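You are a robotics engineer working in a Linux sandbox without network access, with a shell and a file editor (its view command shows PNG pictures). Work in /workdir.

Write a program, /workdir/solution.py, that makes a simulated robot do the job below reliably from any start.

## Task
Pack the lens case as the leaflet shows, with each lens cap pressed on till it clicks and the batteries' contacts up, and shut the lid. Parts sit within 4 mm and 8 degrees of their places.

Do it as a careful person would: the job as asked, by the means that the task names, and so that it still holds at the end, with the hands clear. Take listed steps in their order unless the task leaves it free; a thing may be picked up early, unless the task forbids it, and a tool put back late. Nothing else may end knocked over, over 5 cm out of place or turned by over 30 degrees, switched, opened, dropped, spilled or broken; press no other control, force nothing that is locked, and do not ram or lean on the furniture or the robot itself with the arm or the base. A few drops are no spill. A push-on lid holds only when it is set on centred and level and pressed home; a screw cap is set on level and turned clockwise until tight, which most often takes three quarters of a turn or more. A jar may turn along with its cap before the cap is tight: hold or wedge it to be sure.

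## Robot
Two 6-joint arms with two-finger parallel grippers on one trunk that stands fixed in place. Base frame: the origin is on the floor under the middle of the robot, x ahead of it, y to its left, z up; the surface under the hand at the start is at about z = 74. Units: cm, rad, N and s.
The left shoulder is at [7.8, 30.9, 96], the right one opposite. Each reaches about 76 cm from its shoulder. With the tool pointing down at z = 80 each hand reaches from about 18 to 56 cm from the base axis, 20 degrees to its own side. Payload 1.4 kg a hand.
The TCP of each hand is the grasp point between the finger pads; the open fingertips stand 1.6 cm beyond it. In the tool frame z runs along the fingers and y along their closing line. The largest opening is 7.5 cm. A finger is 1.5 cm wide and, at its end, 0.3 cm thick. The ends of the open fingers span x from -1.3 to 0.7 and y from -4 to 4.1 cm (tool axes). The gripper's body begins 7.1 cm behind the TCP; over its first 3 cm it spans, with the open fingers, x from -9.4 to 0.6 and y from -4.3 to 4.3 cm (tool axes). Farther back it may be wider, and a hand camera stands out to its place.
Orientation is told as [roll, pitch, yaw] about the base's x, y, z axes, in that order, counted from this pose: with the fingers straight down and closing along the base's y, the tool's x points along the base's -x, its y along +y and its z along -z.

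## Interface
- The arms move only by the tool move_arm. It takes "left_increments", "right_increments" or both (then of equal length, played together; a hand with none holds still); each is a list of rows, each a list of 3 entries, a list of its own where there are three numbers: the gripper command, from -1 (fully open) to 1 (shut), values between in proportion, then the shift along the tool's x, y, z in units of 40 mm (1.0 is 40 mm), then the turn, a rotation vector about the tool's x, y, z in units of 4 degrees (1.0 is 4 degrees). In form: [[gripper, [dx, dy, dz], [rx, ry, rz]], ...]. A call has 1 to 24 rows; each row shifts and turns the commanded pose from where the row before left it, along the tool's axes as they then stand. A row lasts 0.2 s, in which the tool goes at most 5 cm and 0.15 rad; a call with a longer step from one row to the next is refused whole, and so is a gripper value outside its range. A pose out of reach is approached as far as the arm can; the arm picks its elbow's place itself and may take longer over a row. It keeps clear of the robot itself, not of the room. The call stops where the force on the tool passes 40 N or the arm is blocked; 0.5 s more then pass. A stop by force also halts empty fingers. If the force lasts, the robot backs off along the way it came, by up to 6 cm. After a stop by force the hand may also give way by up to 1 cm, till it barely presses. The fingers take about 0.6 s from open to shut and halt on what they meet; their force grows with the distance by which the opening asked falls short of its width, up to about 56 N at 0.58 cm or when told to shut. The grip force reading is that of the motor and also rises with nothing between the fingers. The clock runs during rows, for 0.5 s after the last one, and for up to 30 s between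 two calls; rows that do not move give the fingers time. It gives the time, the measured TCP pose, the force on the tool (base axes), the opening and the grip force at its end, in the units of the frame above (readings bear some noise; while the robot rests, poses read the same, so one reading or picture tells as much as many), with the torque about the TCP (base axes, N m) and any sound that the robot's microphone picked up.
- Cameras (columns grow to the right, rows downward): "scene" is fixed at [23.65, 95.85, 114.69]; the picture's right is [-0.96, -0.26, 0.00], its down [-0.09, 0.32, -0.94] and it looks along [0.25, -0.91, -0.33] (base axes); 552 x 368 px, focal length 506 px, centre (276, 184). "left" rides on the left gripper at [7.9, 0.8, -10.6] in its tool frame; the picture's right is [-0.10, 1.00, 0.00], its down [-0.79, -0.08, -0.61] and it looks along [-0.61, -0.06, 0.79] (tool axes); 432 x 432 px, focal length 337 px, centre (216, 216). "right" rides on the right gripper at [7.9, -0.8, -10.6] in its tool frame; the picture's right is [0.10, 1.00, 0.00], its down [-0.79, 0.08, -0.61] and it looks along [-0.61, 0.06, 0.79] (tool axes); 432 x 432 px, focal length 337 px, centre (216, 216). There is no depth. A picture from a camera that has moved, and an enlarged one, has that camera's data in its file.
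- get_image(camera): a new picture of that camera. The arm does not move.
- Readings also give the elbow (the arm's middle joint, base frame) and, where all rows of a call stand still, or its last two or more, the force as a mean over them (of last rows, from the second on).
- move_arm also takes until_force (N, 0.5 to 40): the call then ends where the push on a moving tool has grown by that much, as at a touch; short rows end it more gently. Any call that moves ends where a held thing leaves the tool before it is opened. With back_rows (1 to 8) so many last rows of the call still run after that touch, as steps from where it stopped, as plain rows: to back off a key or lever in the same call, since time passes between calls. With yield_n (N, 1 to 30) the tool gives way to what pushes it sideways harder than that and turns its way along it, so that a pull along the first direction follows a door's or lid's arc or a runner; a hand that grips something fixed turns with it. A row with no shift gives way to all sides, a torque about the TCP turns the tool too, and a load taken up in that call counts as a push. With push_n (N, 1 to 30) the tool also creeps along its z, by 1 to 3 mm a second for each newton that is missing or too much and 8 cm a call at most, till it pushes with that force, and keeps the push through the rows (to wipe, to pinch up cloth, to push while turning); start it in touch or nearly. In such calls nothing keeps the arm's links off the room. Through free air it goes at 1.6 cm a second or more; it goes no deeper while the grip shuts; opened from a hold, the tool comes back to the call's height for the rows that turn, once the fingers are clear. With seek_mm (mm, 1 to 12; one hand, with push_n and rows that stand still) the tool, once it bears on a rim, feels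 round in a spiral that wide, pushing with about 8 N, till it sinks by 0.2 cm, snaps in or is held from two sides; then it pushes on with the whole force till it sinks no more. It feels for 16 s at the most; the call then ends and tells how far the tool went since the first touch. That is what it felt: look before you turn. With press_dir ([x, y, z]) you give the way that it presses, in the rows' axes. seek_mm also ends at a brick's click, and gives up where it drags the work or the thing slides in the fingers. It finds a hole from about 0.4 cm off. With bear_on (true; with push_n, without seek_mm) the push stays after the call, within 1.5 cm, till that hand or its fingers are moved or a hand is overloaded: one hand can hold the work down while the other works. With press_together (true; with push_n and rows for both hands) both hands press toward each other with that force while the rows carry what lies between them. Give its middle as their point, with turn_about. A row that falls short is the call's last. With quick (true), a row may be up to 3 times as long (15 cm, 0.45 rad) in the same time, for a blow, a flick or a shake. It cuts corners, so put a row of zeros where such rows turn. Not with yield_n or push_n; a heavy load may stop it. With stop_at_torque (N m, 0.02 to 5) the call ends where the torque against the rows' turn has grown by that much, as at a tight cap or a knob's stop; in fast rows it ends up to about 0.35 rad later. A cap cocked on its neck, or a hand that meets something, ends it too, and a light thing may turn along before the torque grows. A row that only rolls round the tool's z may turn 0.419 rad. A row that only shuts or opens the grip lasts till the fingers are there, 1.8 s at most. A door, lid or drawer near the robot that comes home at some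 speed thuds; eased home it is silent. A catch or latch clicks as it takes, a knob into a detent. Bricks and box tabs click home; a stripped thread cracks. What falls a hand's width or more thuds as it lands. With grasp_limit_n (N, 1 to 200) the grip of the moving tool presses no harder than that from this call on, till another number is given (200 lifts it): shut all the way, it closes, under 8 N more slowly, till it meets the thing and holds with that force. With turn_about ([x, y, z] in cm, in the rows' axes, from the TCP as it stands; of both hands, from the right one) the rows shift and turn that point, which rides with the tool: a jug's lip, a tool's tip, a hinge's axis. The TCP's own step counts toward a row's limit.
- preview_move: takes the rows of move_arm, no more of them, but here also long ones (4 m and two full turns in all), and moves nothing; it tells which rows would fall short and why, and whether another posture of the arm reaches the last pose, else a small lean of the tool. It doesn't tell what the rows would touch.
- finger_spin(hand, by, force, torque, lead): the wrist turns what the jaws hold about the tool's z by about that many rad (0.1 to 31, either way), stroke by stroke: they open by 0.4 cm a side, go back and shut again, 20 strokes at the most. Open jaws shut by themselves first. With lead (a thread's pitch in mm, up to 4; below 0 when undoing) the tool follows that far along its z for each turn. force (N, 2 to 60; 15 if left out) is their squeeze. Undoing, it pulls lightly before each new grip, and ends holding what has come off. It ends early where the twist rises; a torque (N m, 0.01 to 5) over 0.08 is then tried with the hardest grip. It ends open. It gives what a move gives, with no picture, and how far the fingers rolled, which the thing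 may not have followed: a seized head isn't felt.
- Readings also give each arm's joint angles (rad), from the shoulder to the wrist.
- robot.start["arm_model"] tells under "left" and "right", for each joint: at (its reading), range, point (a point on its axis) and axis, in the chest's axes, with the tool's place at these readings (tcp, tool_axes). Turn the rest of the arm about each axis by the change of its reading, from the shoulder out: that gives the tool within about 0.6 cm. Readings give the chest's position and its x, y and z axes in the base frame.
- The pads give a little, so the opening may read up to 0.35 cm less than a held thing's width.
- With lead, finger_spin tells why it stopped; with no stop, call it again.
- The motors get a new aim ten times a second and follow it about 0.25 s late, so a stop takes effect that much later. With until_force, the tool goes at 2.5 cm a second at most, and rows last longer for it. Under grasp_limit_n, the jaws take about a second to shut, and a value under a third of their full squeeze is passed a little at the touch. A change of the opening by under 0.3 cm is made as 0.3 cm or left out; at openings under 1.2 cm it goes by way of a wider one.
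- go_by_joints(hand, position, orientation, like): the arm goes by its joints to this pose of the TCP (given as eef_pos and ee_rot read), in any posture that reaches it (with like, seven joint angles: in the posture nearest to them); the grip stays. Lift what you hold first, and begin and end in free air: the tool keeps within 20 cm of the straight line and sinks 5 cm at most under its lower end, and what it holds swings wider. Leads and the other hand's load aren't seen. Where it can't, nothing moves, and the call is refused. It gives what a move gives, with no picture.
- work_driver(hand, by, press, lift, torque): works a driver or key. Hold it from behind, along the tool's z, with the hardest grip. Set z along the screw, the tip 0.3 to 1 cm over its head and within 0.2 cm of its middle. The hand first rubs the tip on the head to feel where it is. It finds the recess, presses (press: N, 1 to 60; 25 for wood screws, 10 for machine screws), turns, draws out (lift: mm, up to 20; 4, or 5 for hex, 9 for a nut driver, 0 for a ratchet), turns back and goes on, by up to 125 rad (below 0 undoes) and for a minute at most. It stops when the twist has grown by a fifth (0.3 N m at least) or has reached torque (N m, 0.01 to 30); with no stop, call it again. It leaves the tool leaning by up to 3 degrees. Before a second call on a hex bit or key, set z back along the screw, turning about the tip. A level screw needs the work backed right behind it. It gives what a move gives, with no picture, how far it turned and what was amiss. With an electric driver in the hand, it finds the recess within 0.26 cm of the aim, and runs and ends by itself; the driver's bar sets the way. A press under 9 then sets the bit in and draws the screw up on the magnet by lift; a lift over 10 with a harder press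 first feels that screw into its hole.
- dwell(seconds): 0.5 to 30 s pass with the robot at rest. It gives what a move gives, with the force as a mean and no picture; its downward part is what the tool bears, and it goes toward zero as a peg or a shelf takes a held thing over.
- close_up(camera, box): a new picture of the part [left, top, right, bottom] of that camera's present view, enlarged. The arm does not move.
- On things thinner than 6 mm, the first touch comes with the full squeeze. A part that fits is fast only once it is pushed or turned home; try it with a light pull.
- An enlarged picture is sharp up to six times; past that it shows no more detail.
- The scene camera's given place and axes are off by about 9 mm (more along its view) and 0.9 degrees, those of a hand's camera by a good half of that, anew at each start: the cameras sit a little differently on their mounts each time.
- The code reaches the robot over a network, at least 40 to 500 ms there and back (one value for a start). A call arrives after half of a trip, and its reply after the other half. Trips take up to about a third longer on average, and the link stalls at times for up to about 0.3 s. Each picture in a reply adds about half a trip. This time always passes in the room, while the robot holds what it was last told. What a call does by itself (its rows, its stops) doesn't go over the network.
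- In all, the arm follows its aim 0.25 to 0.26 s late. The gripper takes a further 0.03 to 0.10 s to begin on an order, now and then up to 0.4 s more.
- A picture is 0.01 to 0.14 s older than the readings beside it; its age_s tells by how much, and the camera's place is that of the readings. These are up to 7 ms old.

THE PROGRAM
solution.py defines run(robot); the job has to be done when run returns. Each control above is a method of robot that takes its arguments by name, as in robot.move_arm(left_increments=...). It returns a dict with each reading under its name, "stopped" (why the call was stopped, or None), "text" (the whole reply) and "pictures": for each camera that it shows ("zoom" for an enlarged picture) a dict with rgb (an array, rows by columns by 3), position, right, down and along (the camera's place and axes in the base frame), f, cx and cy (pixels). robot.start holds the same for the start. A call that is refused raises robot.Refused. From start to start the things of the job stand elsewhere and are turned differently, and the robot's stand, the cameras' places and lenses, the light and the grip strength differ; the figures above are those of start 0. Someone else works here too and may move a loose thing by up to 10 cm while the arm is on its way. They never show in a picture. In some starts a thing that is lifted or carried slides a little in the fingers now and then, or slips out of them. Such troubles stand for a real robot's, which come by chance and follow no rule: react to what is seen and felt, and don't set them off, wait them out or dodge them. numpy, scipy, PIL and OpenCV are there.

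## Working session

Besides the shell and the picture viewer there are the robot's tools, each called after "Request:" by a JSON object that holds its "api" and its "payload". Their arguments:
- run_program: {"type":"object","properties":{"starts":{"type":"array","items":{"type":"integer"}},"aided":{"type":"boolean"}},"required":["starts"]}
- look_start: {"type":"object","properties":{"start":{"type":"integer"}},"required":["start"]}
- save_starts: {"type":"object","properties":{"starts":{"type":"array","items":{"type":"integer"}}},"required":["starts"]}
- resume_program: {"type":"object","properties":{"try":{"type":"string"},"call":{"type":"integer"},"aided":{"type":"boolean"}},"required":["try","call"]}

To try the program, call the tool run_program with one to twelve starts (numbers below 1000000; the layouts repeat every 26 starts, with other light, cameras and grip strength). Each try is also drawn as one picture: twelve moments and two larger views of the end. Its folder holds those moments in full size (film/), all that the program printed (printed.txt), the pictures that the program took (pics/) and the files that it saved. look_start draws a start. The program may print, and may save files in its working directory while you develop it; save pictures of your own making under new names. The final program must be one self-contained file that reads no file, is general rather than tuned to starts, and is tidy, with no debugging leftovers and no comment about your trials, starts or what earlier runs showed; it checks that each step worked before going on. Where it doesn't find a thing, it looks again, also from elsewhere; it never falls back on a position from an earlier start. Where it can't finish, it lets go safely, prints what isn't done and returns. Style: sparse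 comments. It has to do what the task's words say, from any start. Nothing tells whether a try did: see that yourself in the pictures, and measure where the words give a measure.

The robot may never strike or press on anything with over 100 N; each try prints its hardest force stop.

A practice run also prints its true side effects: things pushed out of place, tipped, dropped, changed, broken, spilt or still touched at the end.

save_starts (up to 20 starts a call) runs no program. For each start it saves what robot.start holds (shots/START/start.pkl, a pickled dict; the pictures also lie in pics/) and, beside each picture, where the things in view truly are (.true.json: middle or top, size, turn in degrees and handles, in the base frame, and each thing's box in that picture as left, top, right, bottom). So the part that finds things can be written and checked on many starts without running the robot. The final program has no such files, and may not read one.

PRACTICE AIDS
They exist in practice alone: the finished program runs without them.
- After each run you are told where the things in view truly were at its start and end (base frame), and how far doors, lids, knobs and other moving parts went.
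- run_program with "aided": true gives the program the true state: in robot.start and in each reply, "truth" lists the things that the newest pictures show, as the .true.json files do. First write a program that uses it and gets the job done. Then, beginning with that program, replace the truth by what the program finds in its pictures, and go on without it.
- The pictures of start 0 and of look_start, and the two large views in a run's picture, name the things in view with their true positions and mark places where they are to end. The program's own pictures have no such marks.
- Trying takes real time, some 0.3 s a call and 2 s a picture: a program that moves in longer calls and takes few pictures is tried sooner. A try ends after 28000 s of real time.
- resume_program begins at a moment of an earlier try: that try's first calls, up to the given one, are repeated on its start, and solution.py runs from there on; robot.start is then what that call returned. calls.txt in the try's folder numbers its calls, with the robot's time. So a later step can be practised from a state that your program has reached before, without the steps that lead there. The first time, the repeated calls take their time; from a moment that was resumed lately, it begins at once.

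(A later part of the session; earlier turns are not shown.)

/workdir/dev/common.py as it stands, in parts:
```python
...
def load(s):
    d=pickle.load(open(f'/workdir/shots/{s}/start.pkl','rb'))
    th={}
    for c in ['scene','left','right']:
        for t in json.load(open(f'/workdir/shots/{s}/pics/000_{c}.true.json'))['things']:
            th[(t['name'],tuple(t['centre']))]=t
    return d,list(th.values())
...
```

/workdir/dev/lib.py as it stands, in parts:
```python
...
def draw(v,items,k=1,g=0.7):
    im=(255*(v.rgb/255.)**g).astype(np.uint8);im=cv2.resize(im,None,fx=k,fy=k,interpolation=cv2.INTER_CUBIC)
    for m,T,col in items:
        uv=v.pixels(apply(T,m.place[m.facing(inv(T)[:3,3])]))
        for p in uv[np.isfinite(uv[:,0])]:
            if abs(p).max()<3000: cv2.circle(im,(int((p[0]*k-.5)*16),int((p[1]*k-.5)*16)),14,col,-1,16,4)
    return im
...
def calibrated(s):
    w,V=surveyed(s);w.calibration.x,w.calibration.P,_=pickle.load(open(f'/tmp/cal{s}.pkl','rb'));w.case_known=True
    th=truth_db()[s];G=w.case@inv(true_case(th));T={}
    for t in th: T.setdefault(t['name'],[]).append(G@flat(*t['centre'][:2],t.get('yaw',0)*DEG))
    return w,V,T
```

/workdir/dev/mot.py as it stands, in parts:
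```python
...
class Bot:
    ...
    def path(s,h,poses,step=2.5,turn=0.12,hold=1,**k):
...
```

```bash
cd /workdir; cat src/c_models.py
```

```text
# The things of the job. A part's frame is at the middle of its foot, the case's at the middle of its foam's top,
# with x along the hinge and y toward it.

ANY, DARK = (0, 0, 0), (-1, -1, -1)
ON_DARK = {'red': (1, -0.3, -0.3), 'yellow': (1, 0.8, -0.4), 'green': (-0.3, 1, 0.1), 'white': (1, 1, 1),
           'orange': (1, 0.5, -0.2), 'blue': (0, 0.4, 1), 'grey': (1, 1, 1)}
ON_TABLE = {'red': (1, -0.6, -0.4), 'yellow': (0.6, 0.4, -1), 'green': (-0.65, 1, -0.35), 'white': (1, 0.6, 0.2),
            'orange': (1, 0, -1), 'blue': (-1, 0, 1), 'grey': (-1, 0, 1), 'gold': (0.5, 0.3, -1)}
LENSES = {'red': (5.5, 4.8, -10.72), 'yellow': (5.1, 5.2, -3.42), 'green': (4.7, 5.5, 3.88), 'white': (4.3, 5.8, 11.18)}
FILTERS = {'orange': (-11.5, 4.2), 'blue': (-7.5, -4.2), 'grey': (-3.5, 0.0)}
WELL_Y, SLOT_Y, POCKET_Y, POCKETS = 4.2, -3.8, -4.0, (3.5, 10.3)
FOAM = TABLE + 3.8
HINGE, LID_OPEN, LID_LENGTH, LID_DEPTH = 8.9, 108 * DEG, 17.6, 4.6
CAP_HEIGHT, NOSE = 1.4, 1.2


def case_edges():
    labels = [marking(oblong(x, 0.7, 0, 2.65, 0.76, 0.33), ON_DARK[c]) for c, (_, _, x) in LENSES.items()]
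    labels += [marking(oblong(x, -7.34, 0, 2.24, 0.94, 0.33), ON_DARK[c]) for c, (x, _) in FILTERS.items()]
    return Edges(*labels, marking(oblong(0, 0, 0, 29.98, 16.37, 0.8), (-1, -0.1, 0.5)))


def lens_edges(colour, count):
    r, h = LENSES[colour][0] / 2, LENSES[colour][1]
    return Edges(side_edge(circle(0, 0, h - 1.9, r, count), ON_DARK[colour]),
                 side_edge(circle(0, 0, h - NOSE, r - 0.25, count), ON_DARK[colour], -1),
                 top_edge(circle(0, 0, h - 0.1, r - 0.3, count), DARK),
                 side_edge(circle(0, 0, 0.15, r - 0.07, count // 2), DARK))


def cap_edges(colour, count):
    r = LENSES[colour][0] / 2
    return Edges(top_edge(circle(0, 0, CAP_HEIGHT - 0.15, r, count), ON_TABLE[colour]),
                 side_edge(circle(0, 0, 0, r, count), ON_TABLE[colour]))


def battery_edges(spacing):
    contacts = [marking(oblong(x, 0, 5.22, 0.4, 0.81, spacing), ON_TABLE['gold']) for x in (-0.81, 0, 0.81)]
    return Edges(*contacts, top_edge(oblong(0, 0, 5.1, 3.78, 2.18, 1.6 * spacing), ON_TABLE['white']),
                 side_edge(oblong(0, 0, 0.1, 3.78, 2.18, 1.6 * spacing), ON_TABLE['white']))


def rack_edges(spacing):
    outline = [edge(oblong(0, 0, z, 13, 7.2, spacing), (1, 0.2, -1)) for edge, z in ((top_edge, 2), (side_edge, 0))]
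    return Edges(*outline)


def filter_edges(colour, spacing):
    return Edges(marking(oblong(0, 0, 4.95, 0.77, 5.0, spacing), ANY))


def finger_edges():
    outer = np.array([[0.64, 3.945, 1.6], [0.655, 4.42, -1.16], [0.685, 5.76, -4.41]])
    inner = np.array([[0.48, 3.742, 1.6], [-0.53, 3.75, 1.63], [-1.83, 3.77, 0.26], [-4.94, 3.96, -3.32]])
    lines = [(a, b, 8, EY) for a, b in zip(outer, outer[1:])] + [(a, b, 6, -EY) for a, b in zip(inner, inner[1:])]
    rows = []
    for mirror in ([1, 1, 1], [1, -1, 1]):
        for a, b, count, out in lines + [(outer[0], inner[0], 3, EZ)]:
            place = a + (b - a) * np.linspace(0.15, 0.85, count)[:, None]
            rows.append(edge_rows(place * mirror, unit(b - a) * mirror, out * mirror, unit(EX - EZ), 0 * EZ,
                                  unit([-0.7, -1, -1.3])))
    return Edges(*rows)


def gripper_hulls(width):
    """Convex pieces of the gripper as its own camera sees it, in the tool frame."""
    front = [[0.65, 0.2, 1.63], [0.6, 0, 1.63], [-0.55, 0, 1.65], [-1.85, 0, 0.3], [-3.1, 0.05, -1.2], [0.67, 0.7, -1.2]]
    back = [[-3.1, 0.05, -1.2], [0.67, 0.7, -1.2], [-5, 0.2, -3.3], [-9.5, 0.4, -4.3], [0.7, 2.8, -5.8], [0.7, 0.3, -6.5]]
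    hulls = [(np.array(piece) + [0, width / 2, 0]) * [1, sign, 1] for piece in (front, back) for sign in (1, -1)]
    return hulls + [np.c_[tuple(grid([0.8, -9.5], [-6.5, 6.5], [-5.9, -10]))]]


CASE_EDGES, FINGER_EDGES = case_edges(), finger_edges()


class Solid:
    """A box, given by its pose and its ranges, whose upright corners are rounded by radius."""

    def __init__(self, pose, xs, ys, zs, radius=0.0, owner=None):
        ranges = np.array([xs, ys, zs], float)
        self.pose, self.half = pose @ shift(*ranges.mean(1)), np.ptp(ranges, axis=1) / 2
        self.radius, self.owner, self.inverse = radius, owner, inv(self.pose)

    def distance(self, points):
        excess = np.abs(points @ self.inverse[:3, :3].T + self.inverse[:3, 3]) - self.half
        x, y, z = excess[..., 0] + self.radius, excess[..., 1] + self.radius, excess[..., 2]
        side = np.hypot(np.maximum(x, 0), np.maximum(y, 0)) + np.minimum(np.maximum(x, y), 0) - self.radius
        return np.hypot(np.maximum(side, 0), np.maximum(z, 0)) + np.minimum(np.maximum(side, z), 0)

    def blocks(self, eye, points, margin=0.0):
        a, b = [p @ self.inverse[:3, :3].T + self.inverse[:3, 3] for p in (eye, points)]
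        half = self.half + margin - [0.1 * self.radius, 0.1 * self.radius, 0]
        ray = np.where(np.abs(b - a) < 1e-9, 1e-9, b - a)
        near, far = (-half - a) / ray, (half - a) / ray
        return np.maximum(np.minimum(near, far).max(-1), 0) < np.minimum(np.maximum(near, far).min(-1), 0.995)


def lid_frame(case, angle):
    """At the hinge, with the shut lid lying along -y and rising along z."""
    return case @ shift(y=HINGE) @ turn(0, -angle)


def case_solids(case, angle=LID_OPEN):
    lid = lid_frame(case, angle)
    return [Solid(case, (-15.5, 15.5), (-8.7, 8.9), (-3.8, 0), owner='case'),
            Solid(case, (-4.8, 4.8), (-11.4, -8.7), (-2.8, -0.6), owner='case'),
            Solid(lid, (-15.5, 15.5), (-LID_LENGTH, 0), (0, LID_DEPTH), owner='lid'),
            Solid(lid, (-2, 2), (-LID_LENGTH - 0.6, -LID_LENGTH), (-1.2, 1.5), owner='lid')]


class Thing:
    """Something that stands on the table; its pose is None while it hasn't been found."""

    def __init__(self, kind, colour, size, model, rough, gap, period=0.0):
        self.kind, self.colour, self.size = kind, colour, np.array(size, float)
        self.model, self.rough, self.gap, self.period = model, rough, gap, period
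        self.name = f'{colour} {kind}'.strip()
        self.pose, self.packed, self.failures = None, False, 0

    def solid(self, pose=None):
        x, y, z = self.size
        return Solid(self.pose if pose is None else pose, (-x / 2, x / 2), (-y / 2, y / 2), (0, z),
                     0.0 if self.period else x / 2, self)


def make_parts():
    parts = [Thing('lens', c, (d, d, h), lens_edges(c, 64), lens_edges(c, 20), 0.3) for c, (d, h, _) in LENSES.items()]
    parts += [Thing('cap', c, (d, d, CAP_HEIGHT), cap_edges(c, 64), cap_edges(c, 20), 0.35)
              for c, (d, _, _) in LENSES.items()]
    parts += [Thing('filter', c, (0.8, 5, 5), filter_edges(c, 0.2), None, 0.2, np.pi) for c in FILTERS]
    spot = Edges(marking(circle(0, 0, 5.2, 1.0, 10), ON_TABLE['gold']))
    return parts + [Thing('battery', '', (3.8, 2.2, 5.2), battery_edges(0.2), spot, 0.8, np.pi) for _ in POCKETS]


SHEET = turn(0, 63 * DEG) @ shift(y=14.85)


def leaflet_edges():
    place, tangent, out = oblong(0, 0, 0, 42, 29.7, 2.0)
    R = SHEET[:3, :3].T
    return Edges(edge_rows(apply(SHEET, place), tangent @ R, out @ R, EZ @ R, 0 * EZ, unit((1, 0.8, 0.4))))
```

```bash
cd /workdir; cat src/d_world.py; cat dev/lib.py
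```

```text
# What is known of the table and of the arms' own errors.

class Calibration:
    """Kalman filter over the case's x, y and yaw and, for each arm, the errors of its joints, base and camera."""

    SIGMA = [0.01, 0.008, 0.008, 0.035, 0.025, 0.04] + [0.9, 0.35, 0.2, 0.003, 0.007, 1e-4] + [0.3, 0.3, 0.5] + [0.004] * 3
    BASE_TILT = -1 * DEG

    def __init__(self):
        self.x = np.zeros(39)
        self.forget()

    def forget(self):
        self.P = doubt(2, 2, 0.1, *self.SIGMA * 2)

    def errors(self, side, x=None):
        return (self.x if x is None else x)[12 - 9 * side:30 - 9 * side].reshape(3, 6)

    def base(self, side, x=None):
        foot = shift(6, 30 * side, 96)
        return foot @ from_twist(self.errors(side, x)[1]) @ turn(1, self.BASE_TILT) @ inv(foot)

    def tool(self, side, q, x=None):
        return self.base(side, x) @ fk(side, q + self.errors(side, x)[0])

    def joints(self, side, T):
        """The joint readings at which the tool truly is at T."""
        return ik(side, inv(self.base(side)) @ T) - self.errors(side)[0]

    def mount(self, side, x=None):
        return camera_mount(side) @ from_twist(self.errors(side, x)[2])

    def case(self, x=None):
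        return flat(*(self.x if x is None else x)[:3], FOAM)

    def put_case(self, pose, sigma):
        self.x[:3] = pose[0, 3], pose[1, 3], yaw_of(pose)
        self.P[:3, :] = self.P[:, :3] = 0
        self.P[:3, :3] = doubt(sigma, sigma, sigma / 15)

    def expect(self, side, relative):
        """A relative pose as the filter expects it, its derivative by the state, and its covariance."""
        T, H = relative(self.x), np.zeros((6, len(self.x)))
        for k in np.r_[:3, 12 - 9 * side:30 - 9 * side]:
            H[:, k] = to_twist(inv(T) @ relative(self.x + 1e-4 * np.eye(len(self.x))[k])) / 1e-4
        joints = H[:, 12 - 9 * side:18 - 9 * side]
        return T, H, H @ self.P @ H.T + 0.0022 ** 2 * joints @ joints.T + doubt(0.03, 0.03, 0.05, 0.002, 0.002, 0.002)

    def learn(self, expected, fit):
        T, H, S = expected
        change, gain = to_twist(inv(T) @ fit.pose), self.P @ H.T @ np.linalg.inv(S)
        if change @ np.linalg.solve(S, change) > 45:
            return False
        self.x += gain @ change
        self.P -= gain @ (S - fit.doubt) @ gain.T
        return True


def peaks(poses, scores, apart, count, least):
    chosen = []
    while len(chosen) < count and len(scores) and scores.max() > least:
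        chosen.append(poses[scores.argmax()])
        far = norm(poses[:, :2, 3] - chosen[-1][:2, 3]) > apart
        poses, scores = poses[far], scores[far]
    return chosen


def best_near(view, model, pose, half, step, yaws, gap):
    x, y, yaw = grid(span(half, step), span(half, step), yaws)
    poses = pose @ flat(x, y, yaw, 0)
    scores = match(view, model, poses, gap)
    return poses[scores.argmax()], scores.max()


class World:
    def __init__(self):
        self.calibration = Calibration()
        self.parts = make_parts()
        self.rack = Thing('rack', '', (13, 7.2, 2), rack_edges(0.4), rack_edges(1.6), 0.8, np.pi)
        self.leaflet, self.case_known, self.lid = None, False, LID_OPEN

    @property
    def case(self):
        return self.calibration.case()

    def solids(self, skip=(), case=None):
        solids = [t.solid() for t in self.parts + [self.rack] if t.pose is not None]
        if self.case_known:
            solids += case_solids(self.case if case is None else case, self.lid)
        if self.leaflet is not None:
            solids += [Solid(self.leaflet @ SHEET, (-21, 21), (-15, 15), (-1, 0.1), owner='leaflet'),
                       Solid(self.leaflet, (-21, 21), (11, 19.5), (0, 20), owner='leaflet')]
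        return [s for s in solids if s.owner not in skip]

    def in_sight(self, eye, points, skip=(), margin=0.1, solids=None):
        clear = np.ones(points.shape[:-1], bool)
        for solid in self.solids(skip) if solids is None else solids:
            clear &= ~solid.blocks(eye, points, margin)
        return clear

    def unhidden(self, view, model, pose, skip):
        clear = self.in_sight(view.pose[:3, 3], apply(pose, model.place), skip)
        return Edges(model.rows[clear]) if clear.sum() > 8 else None

    def see_fingers(self, view):
        """Finds how the camera sits on its mount, from the outline of the open fingers."""
        side = view.arm.side
        expected = self.calibration.expect(side, lambda x: inv(self.calibration.mount(side, x)))
        x, y = grid(span(1.1, 0.06), span(1.1, 0.06))
        poses = shift(x, y) @ expected[0]
        start = poses[match(view, FINGER_EDGES, view.pose @ poses, 0.1).argmax()]
        fit = Fit(view, FINGER_EDGES, start, (0.4, 0.3, 0.2, 0.1, 0.08), expected[2], expected[0])
        return fit.support > 0.55 and self.calibration.learn(expected, fit)

    def see_case(self, view):
        """Fits the case near where it is expected. Gives its pose as this picture has it, or None."""
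        cal, side = self.calibration, view.arm.side
        if self.shown(view) < 30:
            return None
        expected = cal.expect(side, lambda x: inv(cal.tool(side, view.q, x) @ cal.mount(side, x)) @ cal.case(x))
        T, _, S = expected
        model = self.unhidden(view, CASE_EDGES, self.case, ('case',))
        unsure = np.sqrt(max(S[0, 0], S[1, 1]))
        start, _ = best_near(view, model, self.case, min(3 * unsure + 0.2, 5), 0.25,
                             span(min(3 * np.sqrt(S[5, 5]), 0.2), 0.025), 0.22)
        fit = Fit(view, model, inv(view.pose) @ start, (0.5, 0.3, 0.15, 0.08)[int(unsure < 0.4):], S, T)
        labels = (model.step[fit.index].sum(1) > 0).sum()
        if fit.support < 0.55 or labels < (30 if unsure > 0.5 else 12) or not cal.learn(expected, fit):
            return None
        return view.pose @ fit.pose

    def search_case(self, views):
        """Looks for the coloured labels anywhere, and tries the case at every turn about each."""
        guesses = []
        for view in views:
            spots = self.spots(view, FOAM, 0.45, 0, ())
            for colour, at in (('green', (LENSES['green'][2], 0.7)), ('blue', (FILTERS['blue'][0], -7.34))):
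                blob = Edges(marking(circle(0, 0, 0, 0.6, 8), ON_TABLE[colour]))
                for spot in peaks(spots, match(view, blob, spots, 0.55), 2.5, 4, 0.3):
                    x, y, yaw = grid(span(0.7, 0.7), [0], span(np.pi, 3 * DEG))
                    poses = spot @ turn(2, yaw) @ shift(x - at[0], y - at[1])
                    pose = poses[match(view, CASE_EDGES, poses, 0.35).argmax()]
                    guesses.append((view, *best_near(view, CASE_EDGES, pose, 0.6, 0.3, span(3 * DEG, 1.5 * DEG), 0.3)))
        for view, pose, score in sorted(guesses, key=lambda g: -g[2])[:6]:
            self.calibration.put_case(pose, 2.0)
            self.case_known = True
            if score > 0.25 and self.see_case(view) is not None:
                return True
        self.case_known = False
        return False

    def calibrate(self, views, fingers):
        """The second round starts afresh from the first one's result, so that an early misfit doesn't stay."""
        for again in (False, True):
            if again:
                self.calibration.forget()
                for view in fingers:
                    self.see_fingers(view)
            for view in sorted(views, key=self.shown, reverse=True):
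                self.see_case(view)

    def shown(self, view):
        clear = self.in_sight(view.pose[:3, 3], apply(self.case, CASE_EDGES.place), ('case',))
        return (clear & np.isfinite(view.colours(self.case, CASE_EDGES.place)[:, 0])).sum()

    def spots(self, view, z, step, height, solids, around=None, within=0.0):
        """Places on the table whose point at this height the picture shows."""
        x, y = grid(np.arange(21, 82, step), np.arange(-62, 62, step))
        points = np.c_[x, y, 0 * x + z + height]
        if around is not None:
            points = points[norm(points[:, :2] - around[:2]) < within]
        eye = view.pose[:3, 3]
        uv = view.pixels(apply(inv(view.pose), points))
        keep = np.all((uv > 0) & (uv < view.size - 1), 1) & (norm(points - eye) < 62)
        points, uv = points[keep], uv[keep].astype(int)
        points = points[np.isfinite(view.log[uv[:, 1], uv[:, 0], 0])]
        for solid in solids:
            points = points[~solid.blocks(eye, points) & (solid.distance(points - [0, 0, height - 0.5]) > 0.8)]
        return shift(points[:, 0], points[:, 1], z)

    def search_leaflet(self, views):
        model = leaflet_edges()
        x, y, yaw = grid(np.arange(48, 82, 1.5), np.arange(-55, 56, 2.5), np.radians(np.arange(-126, -53, 4)))
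        poses = flat(x, y, yaw)
        for gap, half, step in ((1.0, 1.6, 0.4), (0.5, 0.6, 0.2), (0.3, 0, 1)):
            total = np.zeros(len(poses))
            for view in views:
                middles = view.pixels(apply(inv(view.pose), poses[:, :3, 3]))
                near = np.flatnonzero(np.all(np.abs(middles - view.centre) < view.size, 1))
                if len(near):
                    total[near] += match(view, model, poses[near], gap)
            best = poses[total.argmax()]
            x, y, yaw = grid(span(2 * half, 2 * step), span(half, step), span(2.5 * half * DEG, 2.5 * step * DEG))
            poses = best @ flat(x, y, yaw, 0)
        self.leaflet = best if total.max() > 1.0 else None
        return total.max()

    def fit_standing(self, view, thing, pose, sigma=0.5):
        """Fits a thing that stands upright at about this pose; None if too little of it shows."""
        model = self.unhidden(view, thing.model, pose, (thing, self.rack) if thing.kind == 'filter' else (thing,))
        if model is None:
            return None
        fit = Fit(view, model, inv(view.pose) @ pose, (0.3, 0.15, 0.08),
                  doubt(sigma, sigma, 0.15, 0.008, 0.008, 0.1 if thing.period else 0.001))
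        fit.seen *= len(model.rows) / len(thing.model.rows)
        fit.score = match(view, model, fit.world[None], 0.15)[0]
        fit.range = norm(fit.pose[:3, 3])
        return fit if fit.seen > 0.3 else None

    def sightings(self, view, things, around=None, within=0.0):
        """Every place where this picture seems to show one of these things."""
        found, spots = [], {}
        big = [s for s in self.solids() if isinstance(s.owner, str)]
        for thing in {t.name: t for t in things}.values():
            step = 0.35 if thing.gap < 0.5 else 0.7
            if thing.kind not in spots:
                spots[thing.kind] = self.spots(view, TABLE, step, 0.8 * thing.size[2], big, around, within)
            poses = spots[thing.kind]
            if thing is self.rack:
                poses = (poses[::2, None] @ turn(2, np.arange(0, np.pi, 0.2))).reshape(-1, 4, 4)
            many = 6 if thing.kind == 'battery' else 2
            for pose in peaks(poses, match(view, thing.rough, poses, thing.gap), 2.5, many, 0.3):
                if thing.kind == 'battery':
                    pose, _ = best_near(view, thing.model, pose, 1.0, 0.2, span(np.pi / 2, 0.22), 0.2)
                pose, score = best_near(view, thing.model, pose, step, step / 3, span(0.12 * bool(thing.period), 0.04), 0.17)
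                fit = self.fit_standing(view, thing, pose) if score > 0.25 else None
                if fit:
                    fit.thing, fit.view = thing, view
                    found.append(fit)
        return found
import sys,glob,pickle,json,time
sys.path.insert(0,'/workdir/dev')
import numpy as np
from common import sheet,camR,load,loadpic
for _f in sorted(glob.glob('/workdir/src/[a-y]_*.py')): exec(compile(open(_f).read(),_f,'exec'))
np.set_printoptions(precision=3,suppress=True,linewidth=170)
SIDE={'left':1,'right':-1}
def rq(h,a):
    s=SIDE[h];return np.array([-s*a[0],a[1],a[3],a[4],-s*(a[5]-np.pi/2),-s*a[6]])
class FakeArm:
    def __init__(s,h): s.side=SIDE[h];s.name=h;s.dq=np.zeros(6);s.mount=camera_mount(s.side);s.q=np.zeros(6);s.width=7.5
    def tool_at(s,q): return fk(s.side,q+s.dq)
    def view(s,l):
        s.q=rq(s.name,l['read'][s.name+'_joint angles']);s.width=l['read'][s.name+'_gripper_width'];v=View(l['pic'],s);v.rgb=l['pic']['rgb'];return v
def draw(v,items,k=1,g=0.7):
    im=(255*(v.rgb/255.)**g).astype(np.uint8);im=cv2.resize(im,None,fx=k,fy=k,interpolation=cv2.INTER_CUBIC)
    for m,T,col in items:
        uv=v.pixels(apply(T,m.place[m.facing(inv(T)[:3,3])]))
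        for p in uv[np.isfinite(uv[:,0])]:
            if abs(p).max()<3000: cv2.circle(im,(int((p[0]*k-.5)*16),int((p[1]*k-.5)*16)),14,col,-1,16,4)
    return im
def survey_log(s):
    f=glob.glob(f'/workdir/runs/009_start{s}/log.pkl')+glob.glob(f'/workdir/runs/011_start{s}/log.pkl')
    return pickle.load(open(f[0],'rb')) if f else None
def truth_db():
    import os
    if os.path.exists('/workdir/dev/truth.json'): return {int(k):v for k,v in json.load(open('/workdir/dev/truth.json')).items()}
    D={}
    for s in range(26):
        th={}
        for t in load(s)[1]+[t for l in survey_log(s) or [] for t in l['truth']]: th[(t['name'],round(t['centre'][0]),round(t['centre'][1]))]=t
        D[s]=list(th.values())
    json.dump(D,open('/workdir/dev/truth.json','w'));return D
import copy
class CalArm(FakeArm):
    def __init__(s,h,cal): s.side=SIDE[h];s.name=h;s.cal=cal
    def tool_at(s,q): return s.cal.tool(s.side,q)
    @property
    def mount(s): return s.cal.mount(s.side)
def true_case(th):
    c=[t for t in th if t['name']=='lens case'][0];return flat(*c['centre'][:2],c['yaw']*DEG,FOAM)@shift(y=1.3)
def surveyed(s,verbose=False):
    A=survey_log(s);w=World();V=[];w.F=[]
    for h in('right','left'):
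        a=CalArm(h,w.calibration);L=[a.view(l) for l in A if l['cam']==h];m=copy.copy(L[0]);m.log=np.mean([x.log for x in L],0)
        if not w.see_fingers(m): print('no fingers',h)
        for v in L: v.hide_gripper()
        V+=L;w.F.append(m)
    return w,V
def tname(t): return {'lens':f'{t.colour}-ringed lens','cap':f'{t.colour} lens cap','battery':'camera battery','rack':'filter rack','filter':f'{t.colour} filter'}[t.kind]
def calibrated(s):
    w,V=surveyed(s);w.calibration.x,w.calibration.P,_=pickle.load(open(f'/tmp/cal{s}.pkl','rb'));w.case_known=True
    th=truth_db()[s];G=w.case@inv(true_case(th));T={}
    for t in th: T.setdefault(t['name'],[]).append(G@flat(*t['centre'][:2],t.get('yaw',0)*DEG))
    return w,V,T
```

```bash
cd /workdir; cat dev/tparts.py; echo ------; cat dev/tp2.py; echo -----; cat dev/tcase.py; echo ----; cat dev/mot.py; echo ----; cat solution.py; ls /tmp/*.pkl | head -80; cat dev/par.sh
```

```text
from lib import *
for s in map(int,sys.argv[1:]):
    if survey_log(s) is None: continue
    w,V,T=calibrated(s);t0=time.process_time();R=[]
    if 'leaflet' in T: w.leaflet=T['leaflet'][0]@shift(y=-9.65)
    things=[p for p in w.parts if p.kind!='filter']+[w.rack]
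    for i,v in enumerate(V):
        for f in w.sightings(v,things):
            e=min(norm(t[:2,3]-f.world[:2,3]) for t in T[tname(f.thing)])
            near=min(((norm(t[:2,3]-f.world[:2,3]),n) for n in T for t in T[n]))
            R.append((s,i,f.thing.name,e,f.score,f.support,f.seen,f.range,near[1] if near[0]<3 else '',f.world))
    print(s,time.process_time()-t0,flush=True);pickle.dump(R,open(f'/tmp/sight{s}.pkl','wb'))
------
from lib import *
R=sum([pickle.load(open(f,'rb')) for f in glob.glob('/tmp/sight*.pkl')],[])
for n in sorted({r[2] for r in R}):
    a=[r for r in R if r[2]==n];q=lambda r:r[4]*r[5]
    t=[r for r in a if r[3]<1];f=sorted([r for r in a if r[3]>=1],key=q,reverse=True)
    best={}
    for r in t: best[r[0]]=max(best.get(r[0],0),q(r))
    print(n,len(t),len(f),'err',np.percentile([r[3] for r in t],[50,90,99]).round(2),'true q',np.percentile([q(r) for r in t],[5,25,50]).round(2),'best',len(best),np.sort(list(best.values()))[:3].round(2))
    print('   false',[(r[0],r[1],round(float(q(r)),2),r[8][:8]) for r in f[:3]],[(r[0],r[1],round(float(q(r)),2)) for r in f if not r[8]][:4])
-----
from lib import *
D=truth_db()
for s in map(int,sys.argv[1:]):
    if survey_log(s) is None: continue
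    w,V=surveyed(s);t0=time.process_time();ok=w.search_case(V[::2]);w.calibrate(V,w.F);t1=time.process_time();sc=0;t2=time.process_time()
    e=to_twist(inv(true_case(D[s]))@w.case);w0=copy.copy(w);w0.F=None;n=[int(v.arm.side) for v in V if copy.deepcopy(w0).see_case(v) is not None]
    lf=[t for t in D[s] if t['name']=='leaflet'];le=None
    if w.leaflet is not None: le=to_twist(inv(flat(*lf[0]['centre'][:2],lf[0]['yaw']*DEG)@shift(y=-9.65))@w.leaflet)[[0,1,5]] if lf else w.leaflet[:2,3]
    print(s,ok,'err',e[[0,1]].round(2),round(e[5]/DEG,1),'sig',np.sqrt(np.diag(w.calibration.P)[:2]).round(2),'views',n.count(1),n.count(-1),'t %.1f %.1f'%(t1-t0,t2-t1),w.calibration.x[[6,7,8,24,25,26]]/DEG,flush=True)
    pickle.dump((w.calibration.x,w.calibration.P,w.leaflet),open(f'/tmp/cal{s}.pkl','wb'))
----
import numpy as np, pickle, time
from kin import *
class Bot:
    def __init__(s,robot):
        s.r=robot; s.last=robot.start; s.g={'left':-1.,'right':-1.}; s.log=[]
    def pose(s,h): return np.array(s.last[h+'_eef_pos']),rpy2R(s.last[h+'_ee_rot'])
    def call(s,name,**k):
        r=getattr(s.r,name)(**k)
        if 't' in r: s.last=r
        return r
    def path(s,h,poses,step=2.5,turn=0.12,hold=1,**k):
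        p,R=s.pose(h); rows=[]
        for P,Q in poses:
            P=np.array(P,float); w=logR(R.T@Q)
            n=max(1,int(np.ceil(max(np.linalg.norm(P-p)/step,np.linalg.norm(w)/turn))))
            for i in range(n):
                rows.append([s.g[h],list((R@rv(w*i/n)).T@(P-p)/n/4),list(np.degrees(w)/n/4)])
            p,R=P,Q
        rows+=[[s.g[h],[0,0,0],[0,0,0]]]*hold
        for i in range(0,len(rows),24):
            r=s.call('move_arm',**{h+'_increments':rows[i:i+24]},**k)
            if r['stopped']: print('STOP',r['stopped']); break
        return r
    def go(s,h,p,R,**k): return s.path(h,[(p,R)],**k)
    def goj(s,h,p,R,**k):
        q0=ik(h,*s.pose(h)); q1=ik(h,np.array(p,float),R)
        n=max(1,int(np.abs(q1-q0).max()/0.1)+1)
        return s.path(h,[fk(h,q0+(q1-q0)*(i+1)/n)[:2] for i in range(n)],step=4,turn=0.145,**k)
    def grip(s,h,g,n=3,**k):
        s.g[h]=g; return s.call('move_arm',**{h+'_increments':[[g,[0,0,0],[0,0,0]]]*n},**k)
    def shot(s,h,box=None,tag=''):
        r=s.r.get_image(camera=h) if box is None else s.r.close_up(camera=h,box=box)
        p=r['pictures'][h if box is None else 'zoom']
        s.log.append(dict(cam=h,tag=tag,pic=p,read={k:v for k,v in s.last.items() if k not in('pictures','text','arm_model')},truth=r.get('truth')))
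        return p
    def save(s,fn='log.pkl'): pickle.dump(s.log,open(fn,'wb'))
----
import sys; sys.path.insert(0,'/workdir/dev')
from mot import *
def run(robot):
    b=Bot(robot)
    def goq(h,q,**k): p,R,_=fk(h,np.array(q,float)); b.goj(h,p,R,**k)
    for h,sg in(('right',-1),('left',1)):
        p,R=b.pose(h); b.go(h,[p[0],p[1],101],R); goq(h,[0.5*sg,-0.2,1.8,1.48,0,0])
    for h,sg in(('right',-1),('left',1)):
        for a in(0.4,0,-0.4,-0.8): goq(h,[sg*a,-0.2,1.8,1.48,0,0],hold=2); b.shot(h)
        for a in(-0.8,-0.4,0,0.4): goq(h,[sg*a,0.25,1.25,1.48,0,0],hold=2); b.shot(h)
        for a in(0.2,-0.15,-0.5,-0.85): goq(h,[sg*a,0.58,0.92,1.45,-0.25*sg,1.57*sg],hold=2); b.shot(h)
        goq(h,[0.5*sg,-0.2,1.8,1.48,0,0])
    b.shot('scene'); b.save()
/tmp/cal0.pkl
/tmp/cal1.pkl
/tmp/cal10.pkl
/tmp/cal11.pkl
/tmp/cal12.pkl
/tmp/cal13.pkl
/tmp/cal14.pkl
/tmp/cal15.pkl
/tmp/cal16.pkl
/tmp/cal17.pkl
/tmp/cal18.pkl
/tmp/cal19.pkl
/tmp/cal2.pkl
/tmp/cal20.pkl
/tmp/cal21.pkl
/tmp/cal23.pkl
/tmp/cal24.pkl
/tmp/cal3.pkl
/tmp/cal4.pkl
/tmp/cal5.pkl
/tmp/cal6.pkl
/tmp/cal7.pkl
/tmp/cal8.pkl
/tmp/cal9.pkl
/tmp/obs0.pkl
/tmp/obs1.pkl
/tmp/obs10.pkl
/tmp/obs11.pkl
/tmp/obs12.pkl
/tmp/obs13.pkl
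/tmp/obs14.pkl
/tmp/obs15.pkl
/tmp/obs16.pkl
/tmp/obs17.pkl
/tmp/obs18.pkl
/tmp/obs19.pkl
/tmp/obs2.pkl
/tmp/obs20.pkl
/tmp/obs21.pkl
/tmp/obs24.pkl
/tmp/obs3.pkl
/tmp/obs4.pkl
/tmp/obs5.pkl
/tmp/obs6.pkl
/tmp/obs7.pkl
/tmp/obs8.pkl
/tmp/obs9.pkl
/tmp/sight0.pkl
/tmp/sight1.pkl
/tmp/sight10.pkl
/tmp/sight11.pkl
/tmp/sight12.pkl
/tmp/sight13.pkl
/tmp/sight14.pkl
/tmp/sight15.pkl
/tmp/sight16.pkl
/tmp/sight17.pkl
/tmp/sight18.pkl
/tmp/sight19.pkl
/tmp/sight2.pkl
/tmp/sight20.pkl
/tmp/sight21.pkl
/tmp/sight23.pkl
/tmp/sight24.pkl
/tmp/sight3.pkl
/tmp/sight4.pkl
/tmp/sight5.pkl
/tmp/sight6.pkl
/tmp/sight7.pkl
/tmp/sight8.pkl
/tmp/sight9.pkl
export OMP_NUM_THREADS=1 OPENBLAS_NUM_THREADS=1
s=$1; shift; a=(); b=(); i=0; for x in "$@"; do if (( i%2 )); then b+=($x); else a+=($x); fi; i=$((i+1)); done
python $s "${a[@]}" > /tmp/o1 2>&1 & python $s "${b[@]}" > /tmp/o2 2>&1; wait; cat /tmp/o1 /tmp/o2
```

View /workdir/start0/pics/000_scene.png

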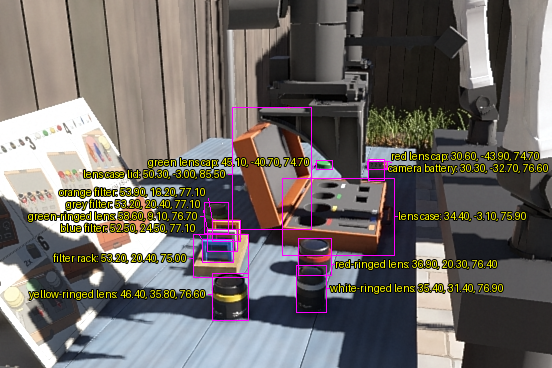

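View /workdir/view/lay1.png

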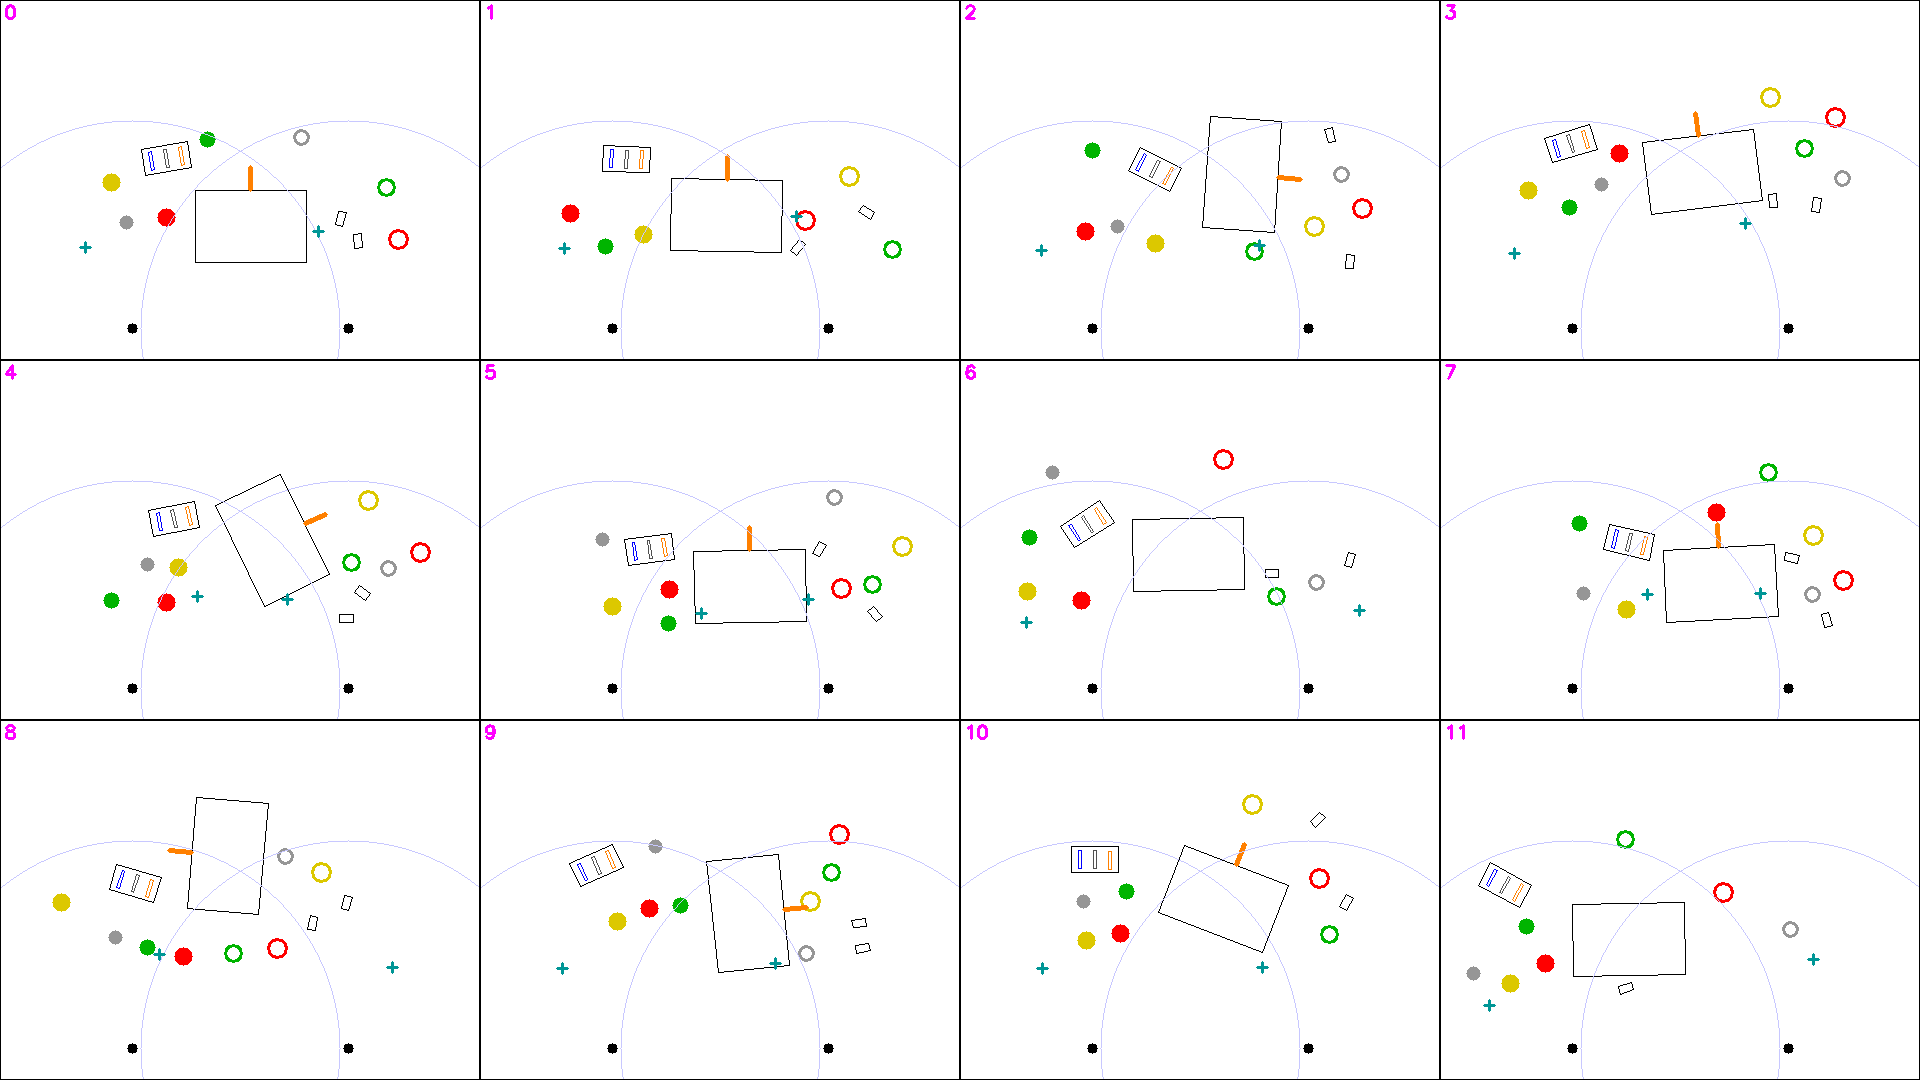

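View /workdir/view/lay2.png

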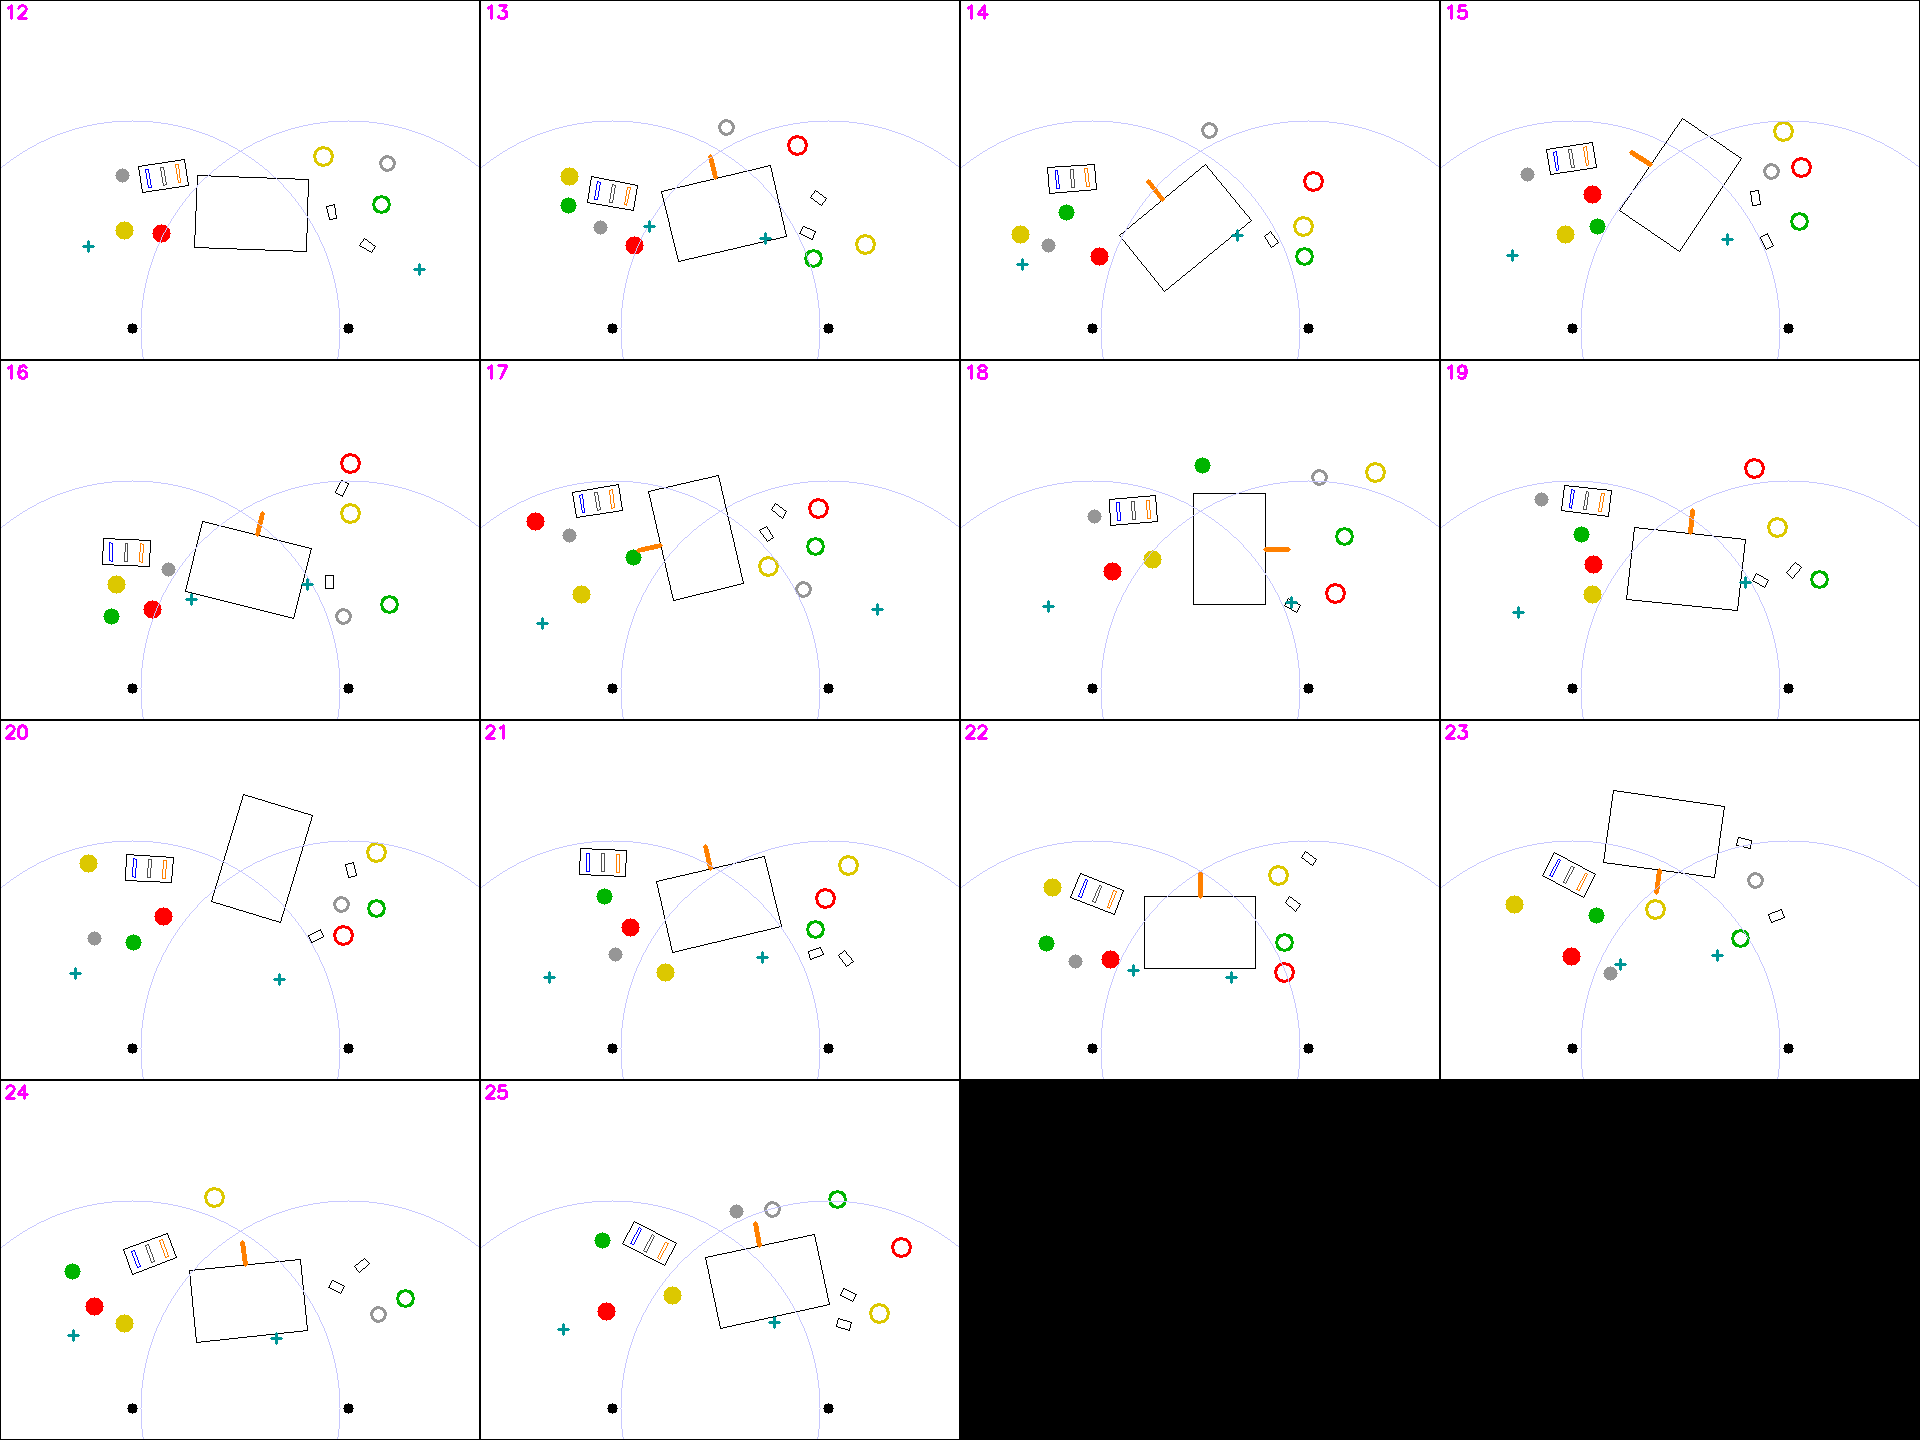

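```bash
cd /workdir; cat dev/common.py | head -40; cat > /tmp/v.py <<'E'
import sys;sys.path.insert(0,'/workdir/dev')
from lib import *
w,V,T=calibrated(3)
ims=[cv2.resize(draw(v,[]),(320,320),interpolation=cv2.INTER_AREA) for v in V]
cv2.imwrite('view/a.png',np.vstack([np.hstack(ims[i:i+6]) for i in range(0,24,6)])[...,::-1])
A=pickle.load(open('runs/010_start21/log.pkl','rb'));print(len(A),[(i,l['tag']) for i,l in enumerate(A)])
E
python /tmp/v.py
```

```text
import json,pickle,glob,os
import numpy as np, cv2
def load(s):
    d=pickle.load(open(f'/workdir/shots/{s}/start.pkl','rb'))
    th={}
    for c in ['scene','left','right']:
        for t in json.load(open(f'/workdir/shots/{s}/pics/000_{c}.true.json'))['things']:
            th[(t['name'],tuple(t['centre']))]=t
    return d,list(th.values())
def sheet(ims,cols,fn,labels=None):
    h=max(i.shape[0] for i in ims); w=max(i.shape[1] for i in ims)
    rows=(len(ims)+cols-1)//cols
    S=np.zeros((rows*h,cols*w,3),np.uint8)
    for k,i in enumerate(ims):
        i=np.ascontiguousarray(i).copy()
        if labels: cv2.putText(i,str(labels[k]),(4,18),0,0.6,(255,0,255),2)
        S[k//cols*h:k//cols*h+i.shape[0],k%cols*w:k%cols*w+i.shape[1]]=i
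    cv2.imwrite(fn,S[...,::-1])
def camR(p):
    R=np.array([p['right'],p['down'],p['along']],float).T
    u,_,v=np.linalg.svd(R); return u@v
def proj(p,X,R=None,t=None):
    R=camR(p) if R is None else R; t=np.array(p['position']) if t is None else t
    c=(np.asarray(X)-t)@R
    return c[...,:2]/c[...,2:]*p['f']+[p['cx'],p['cy']]
def loadpic(fn):
    p=json.load(open(fn.replace('.png','.json'))); p['rgb']=cv2.imread(fn)[...,::-1].copy(); return p
def rect(p,c,yaw,z,ext=(18,13),s=20,R=None,t=None):
    u,v=np.meshgrid(np.arange(-ext[0]*s,ext[0]*s)/s,-np.arange(-ext[1]*s,ext[1]*s)/s)
    X=np.stack([c[0]+u*np.cos(yaw)-v*np.sin(yaw),c[1]+u*np.sin(yaw)+v*np.cos(yaw),u*0+z],-1)
    m=(proj(p,X,R,t)-0.5).astype(np.float32)
    return cv2.remap(p['rgb'],m[...,0],m[...,1],cv2.INTER_CUBIC)
36 [(0, 'red-ringed lens'), (1, 'red-ringed lens'), (2, 'red-ringed lens'), (3, 'red-ringed lens'), (4, 'green-ringed lens'), (5, 'green-ringed lens'), (6, 'green-ringed lens'), (7, 'green-ringed lens'), (8, 'white-ringed lens'), (9, 'white-ringed lens'), (10, 'white-ringed lens'), (11, 'white-ringed lens'), (12, 'camera battery'), (13, 'camera battery'), (14, 'camera battery'), (15, 'camera battery'), (16, 'camera battery'), (17, 'camera battery'), (18, 'camera battery'), (19, 'camera battery'), (20, 'red lens cap'), (21, 'red lens cap'), (22, 'red lens cap'), (23, 'red lens cap'), (24, 'yellow lens cap'), (25, 'yellow lens cap'), (26, 'yellow lens cap'), (27, 'yellow lens cap'), (28, 'green lens cap'), (29, 'green lens cap'), (30, 'green lens cap'), (31, 'green lens cap'), (32, 'filter rack'), (33, 'filter rack'), (34, 'filter rack'), (35, 'filter rack')]
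```

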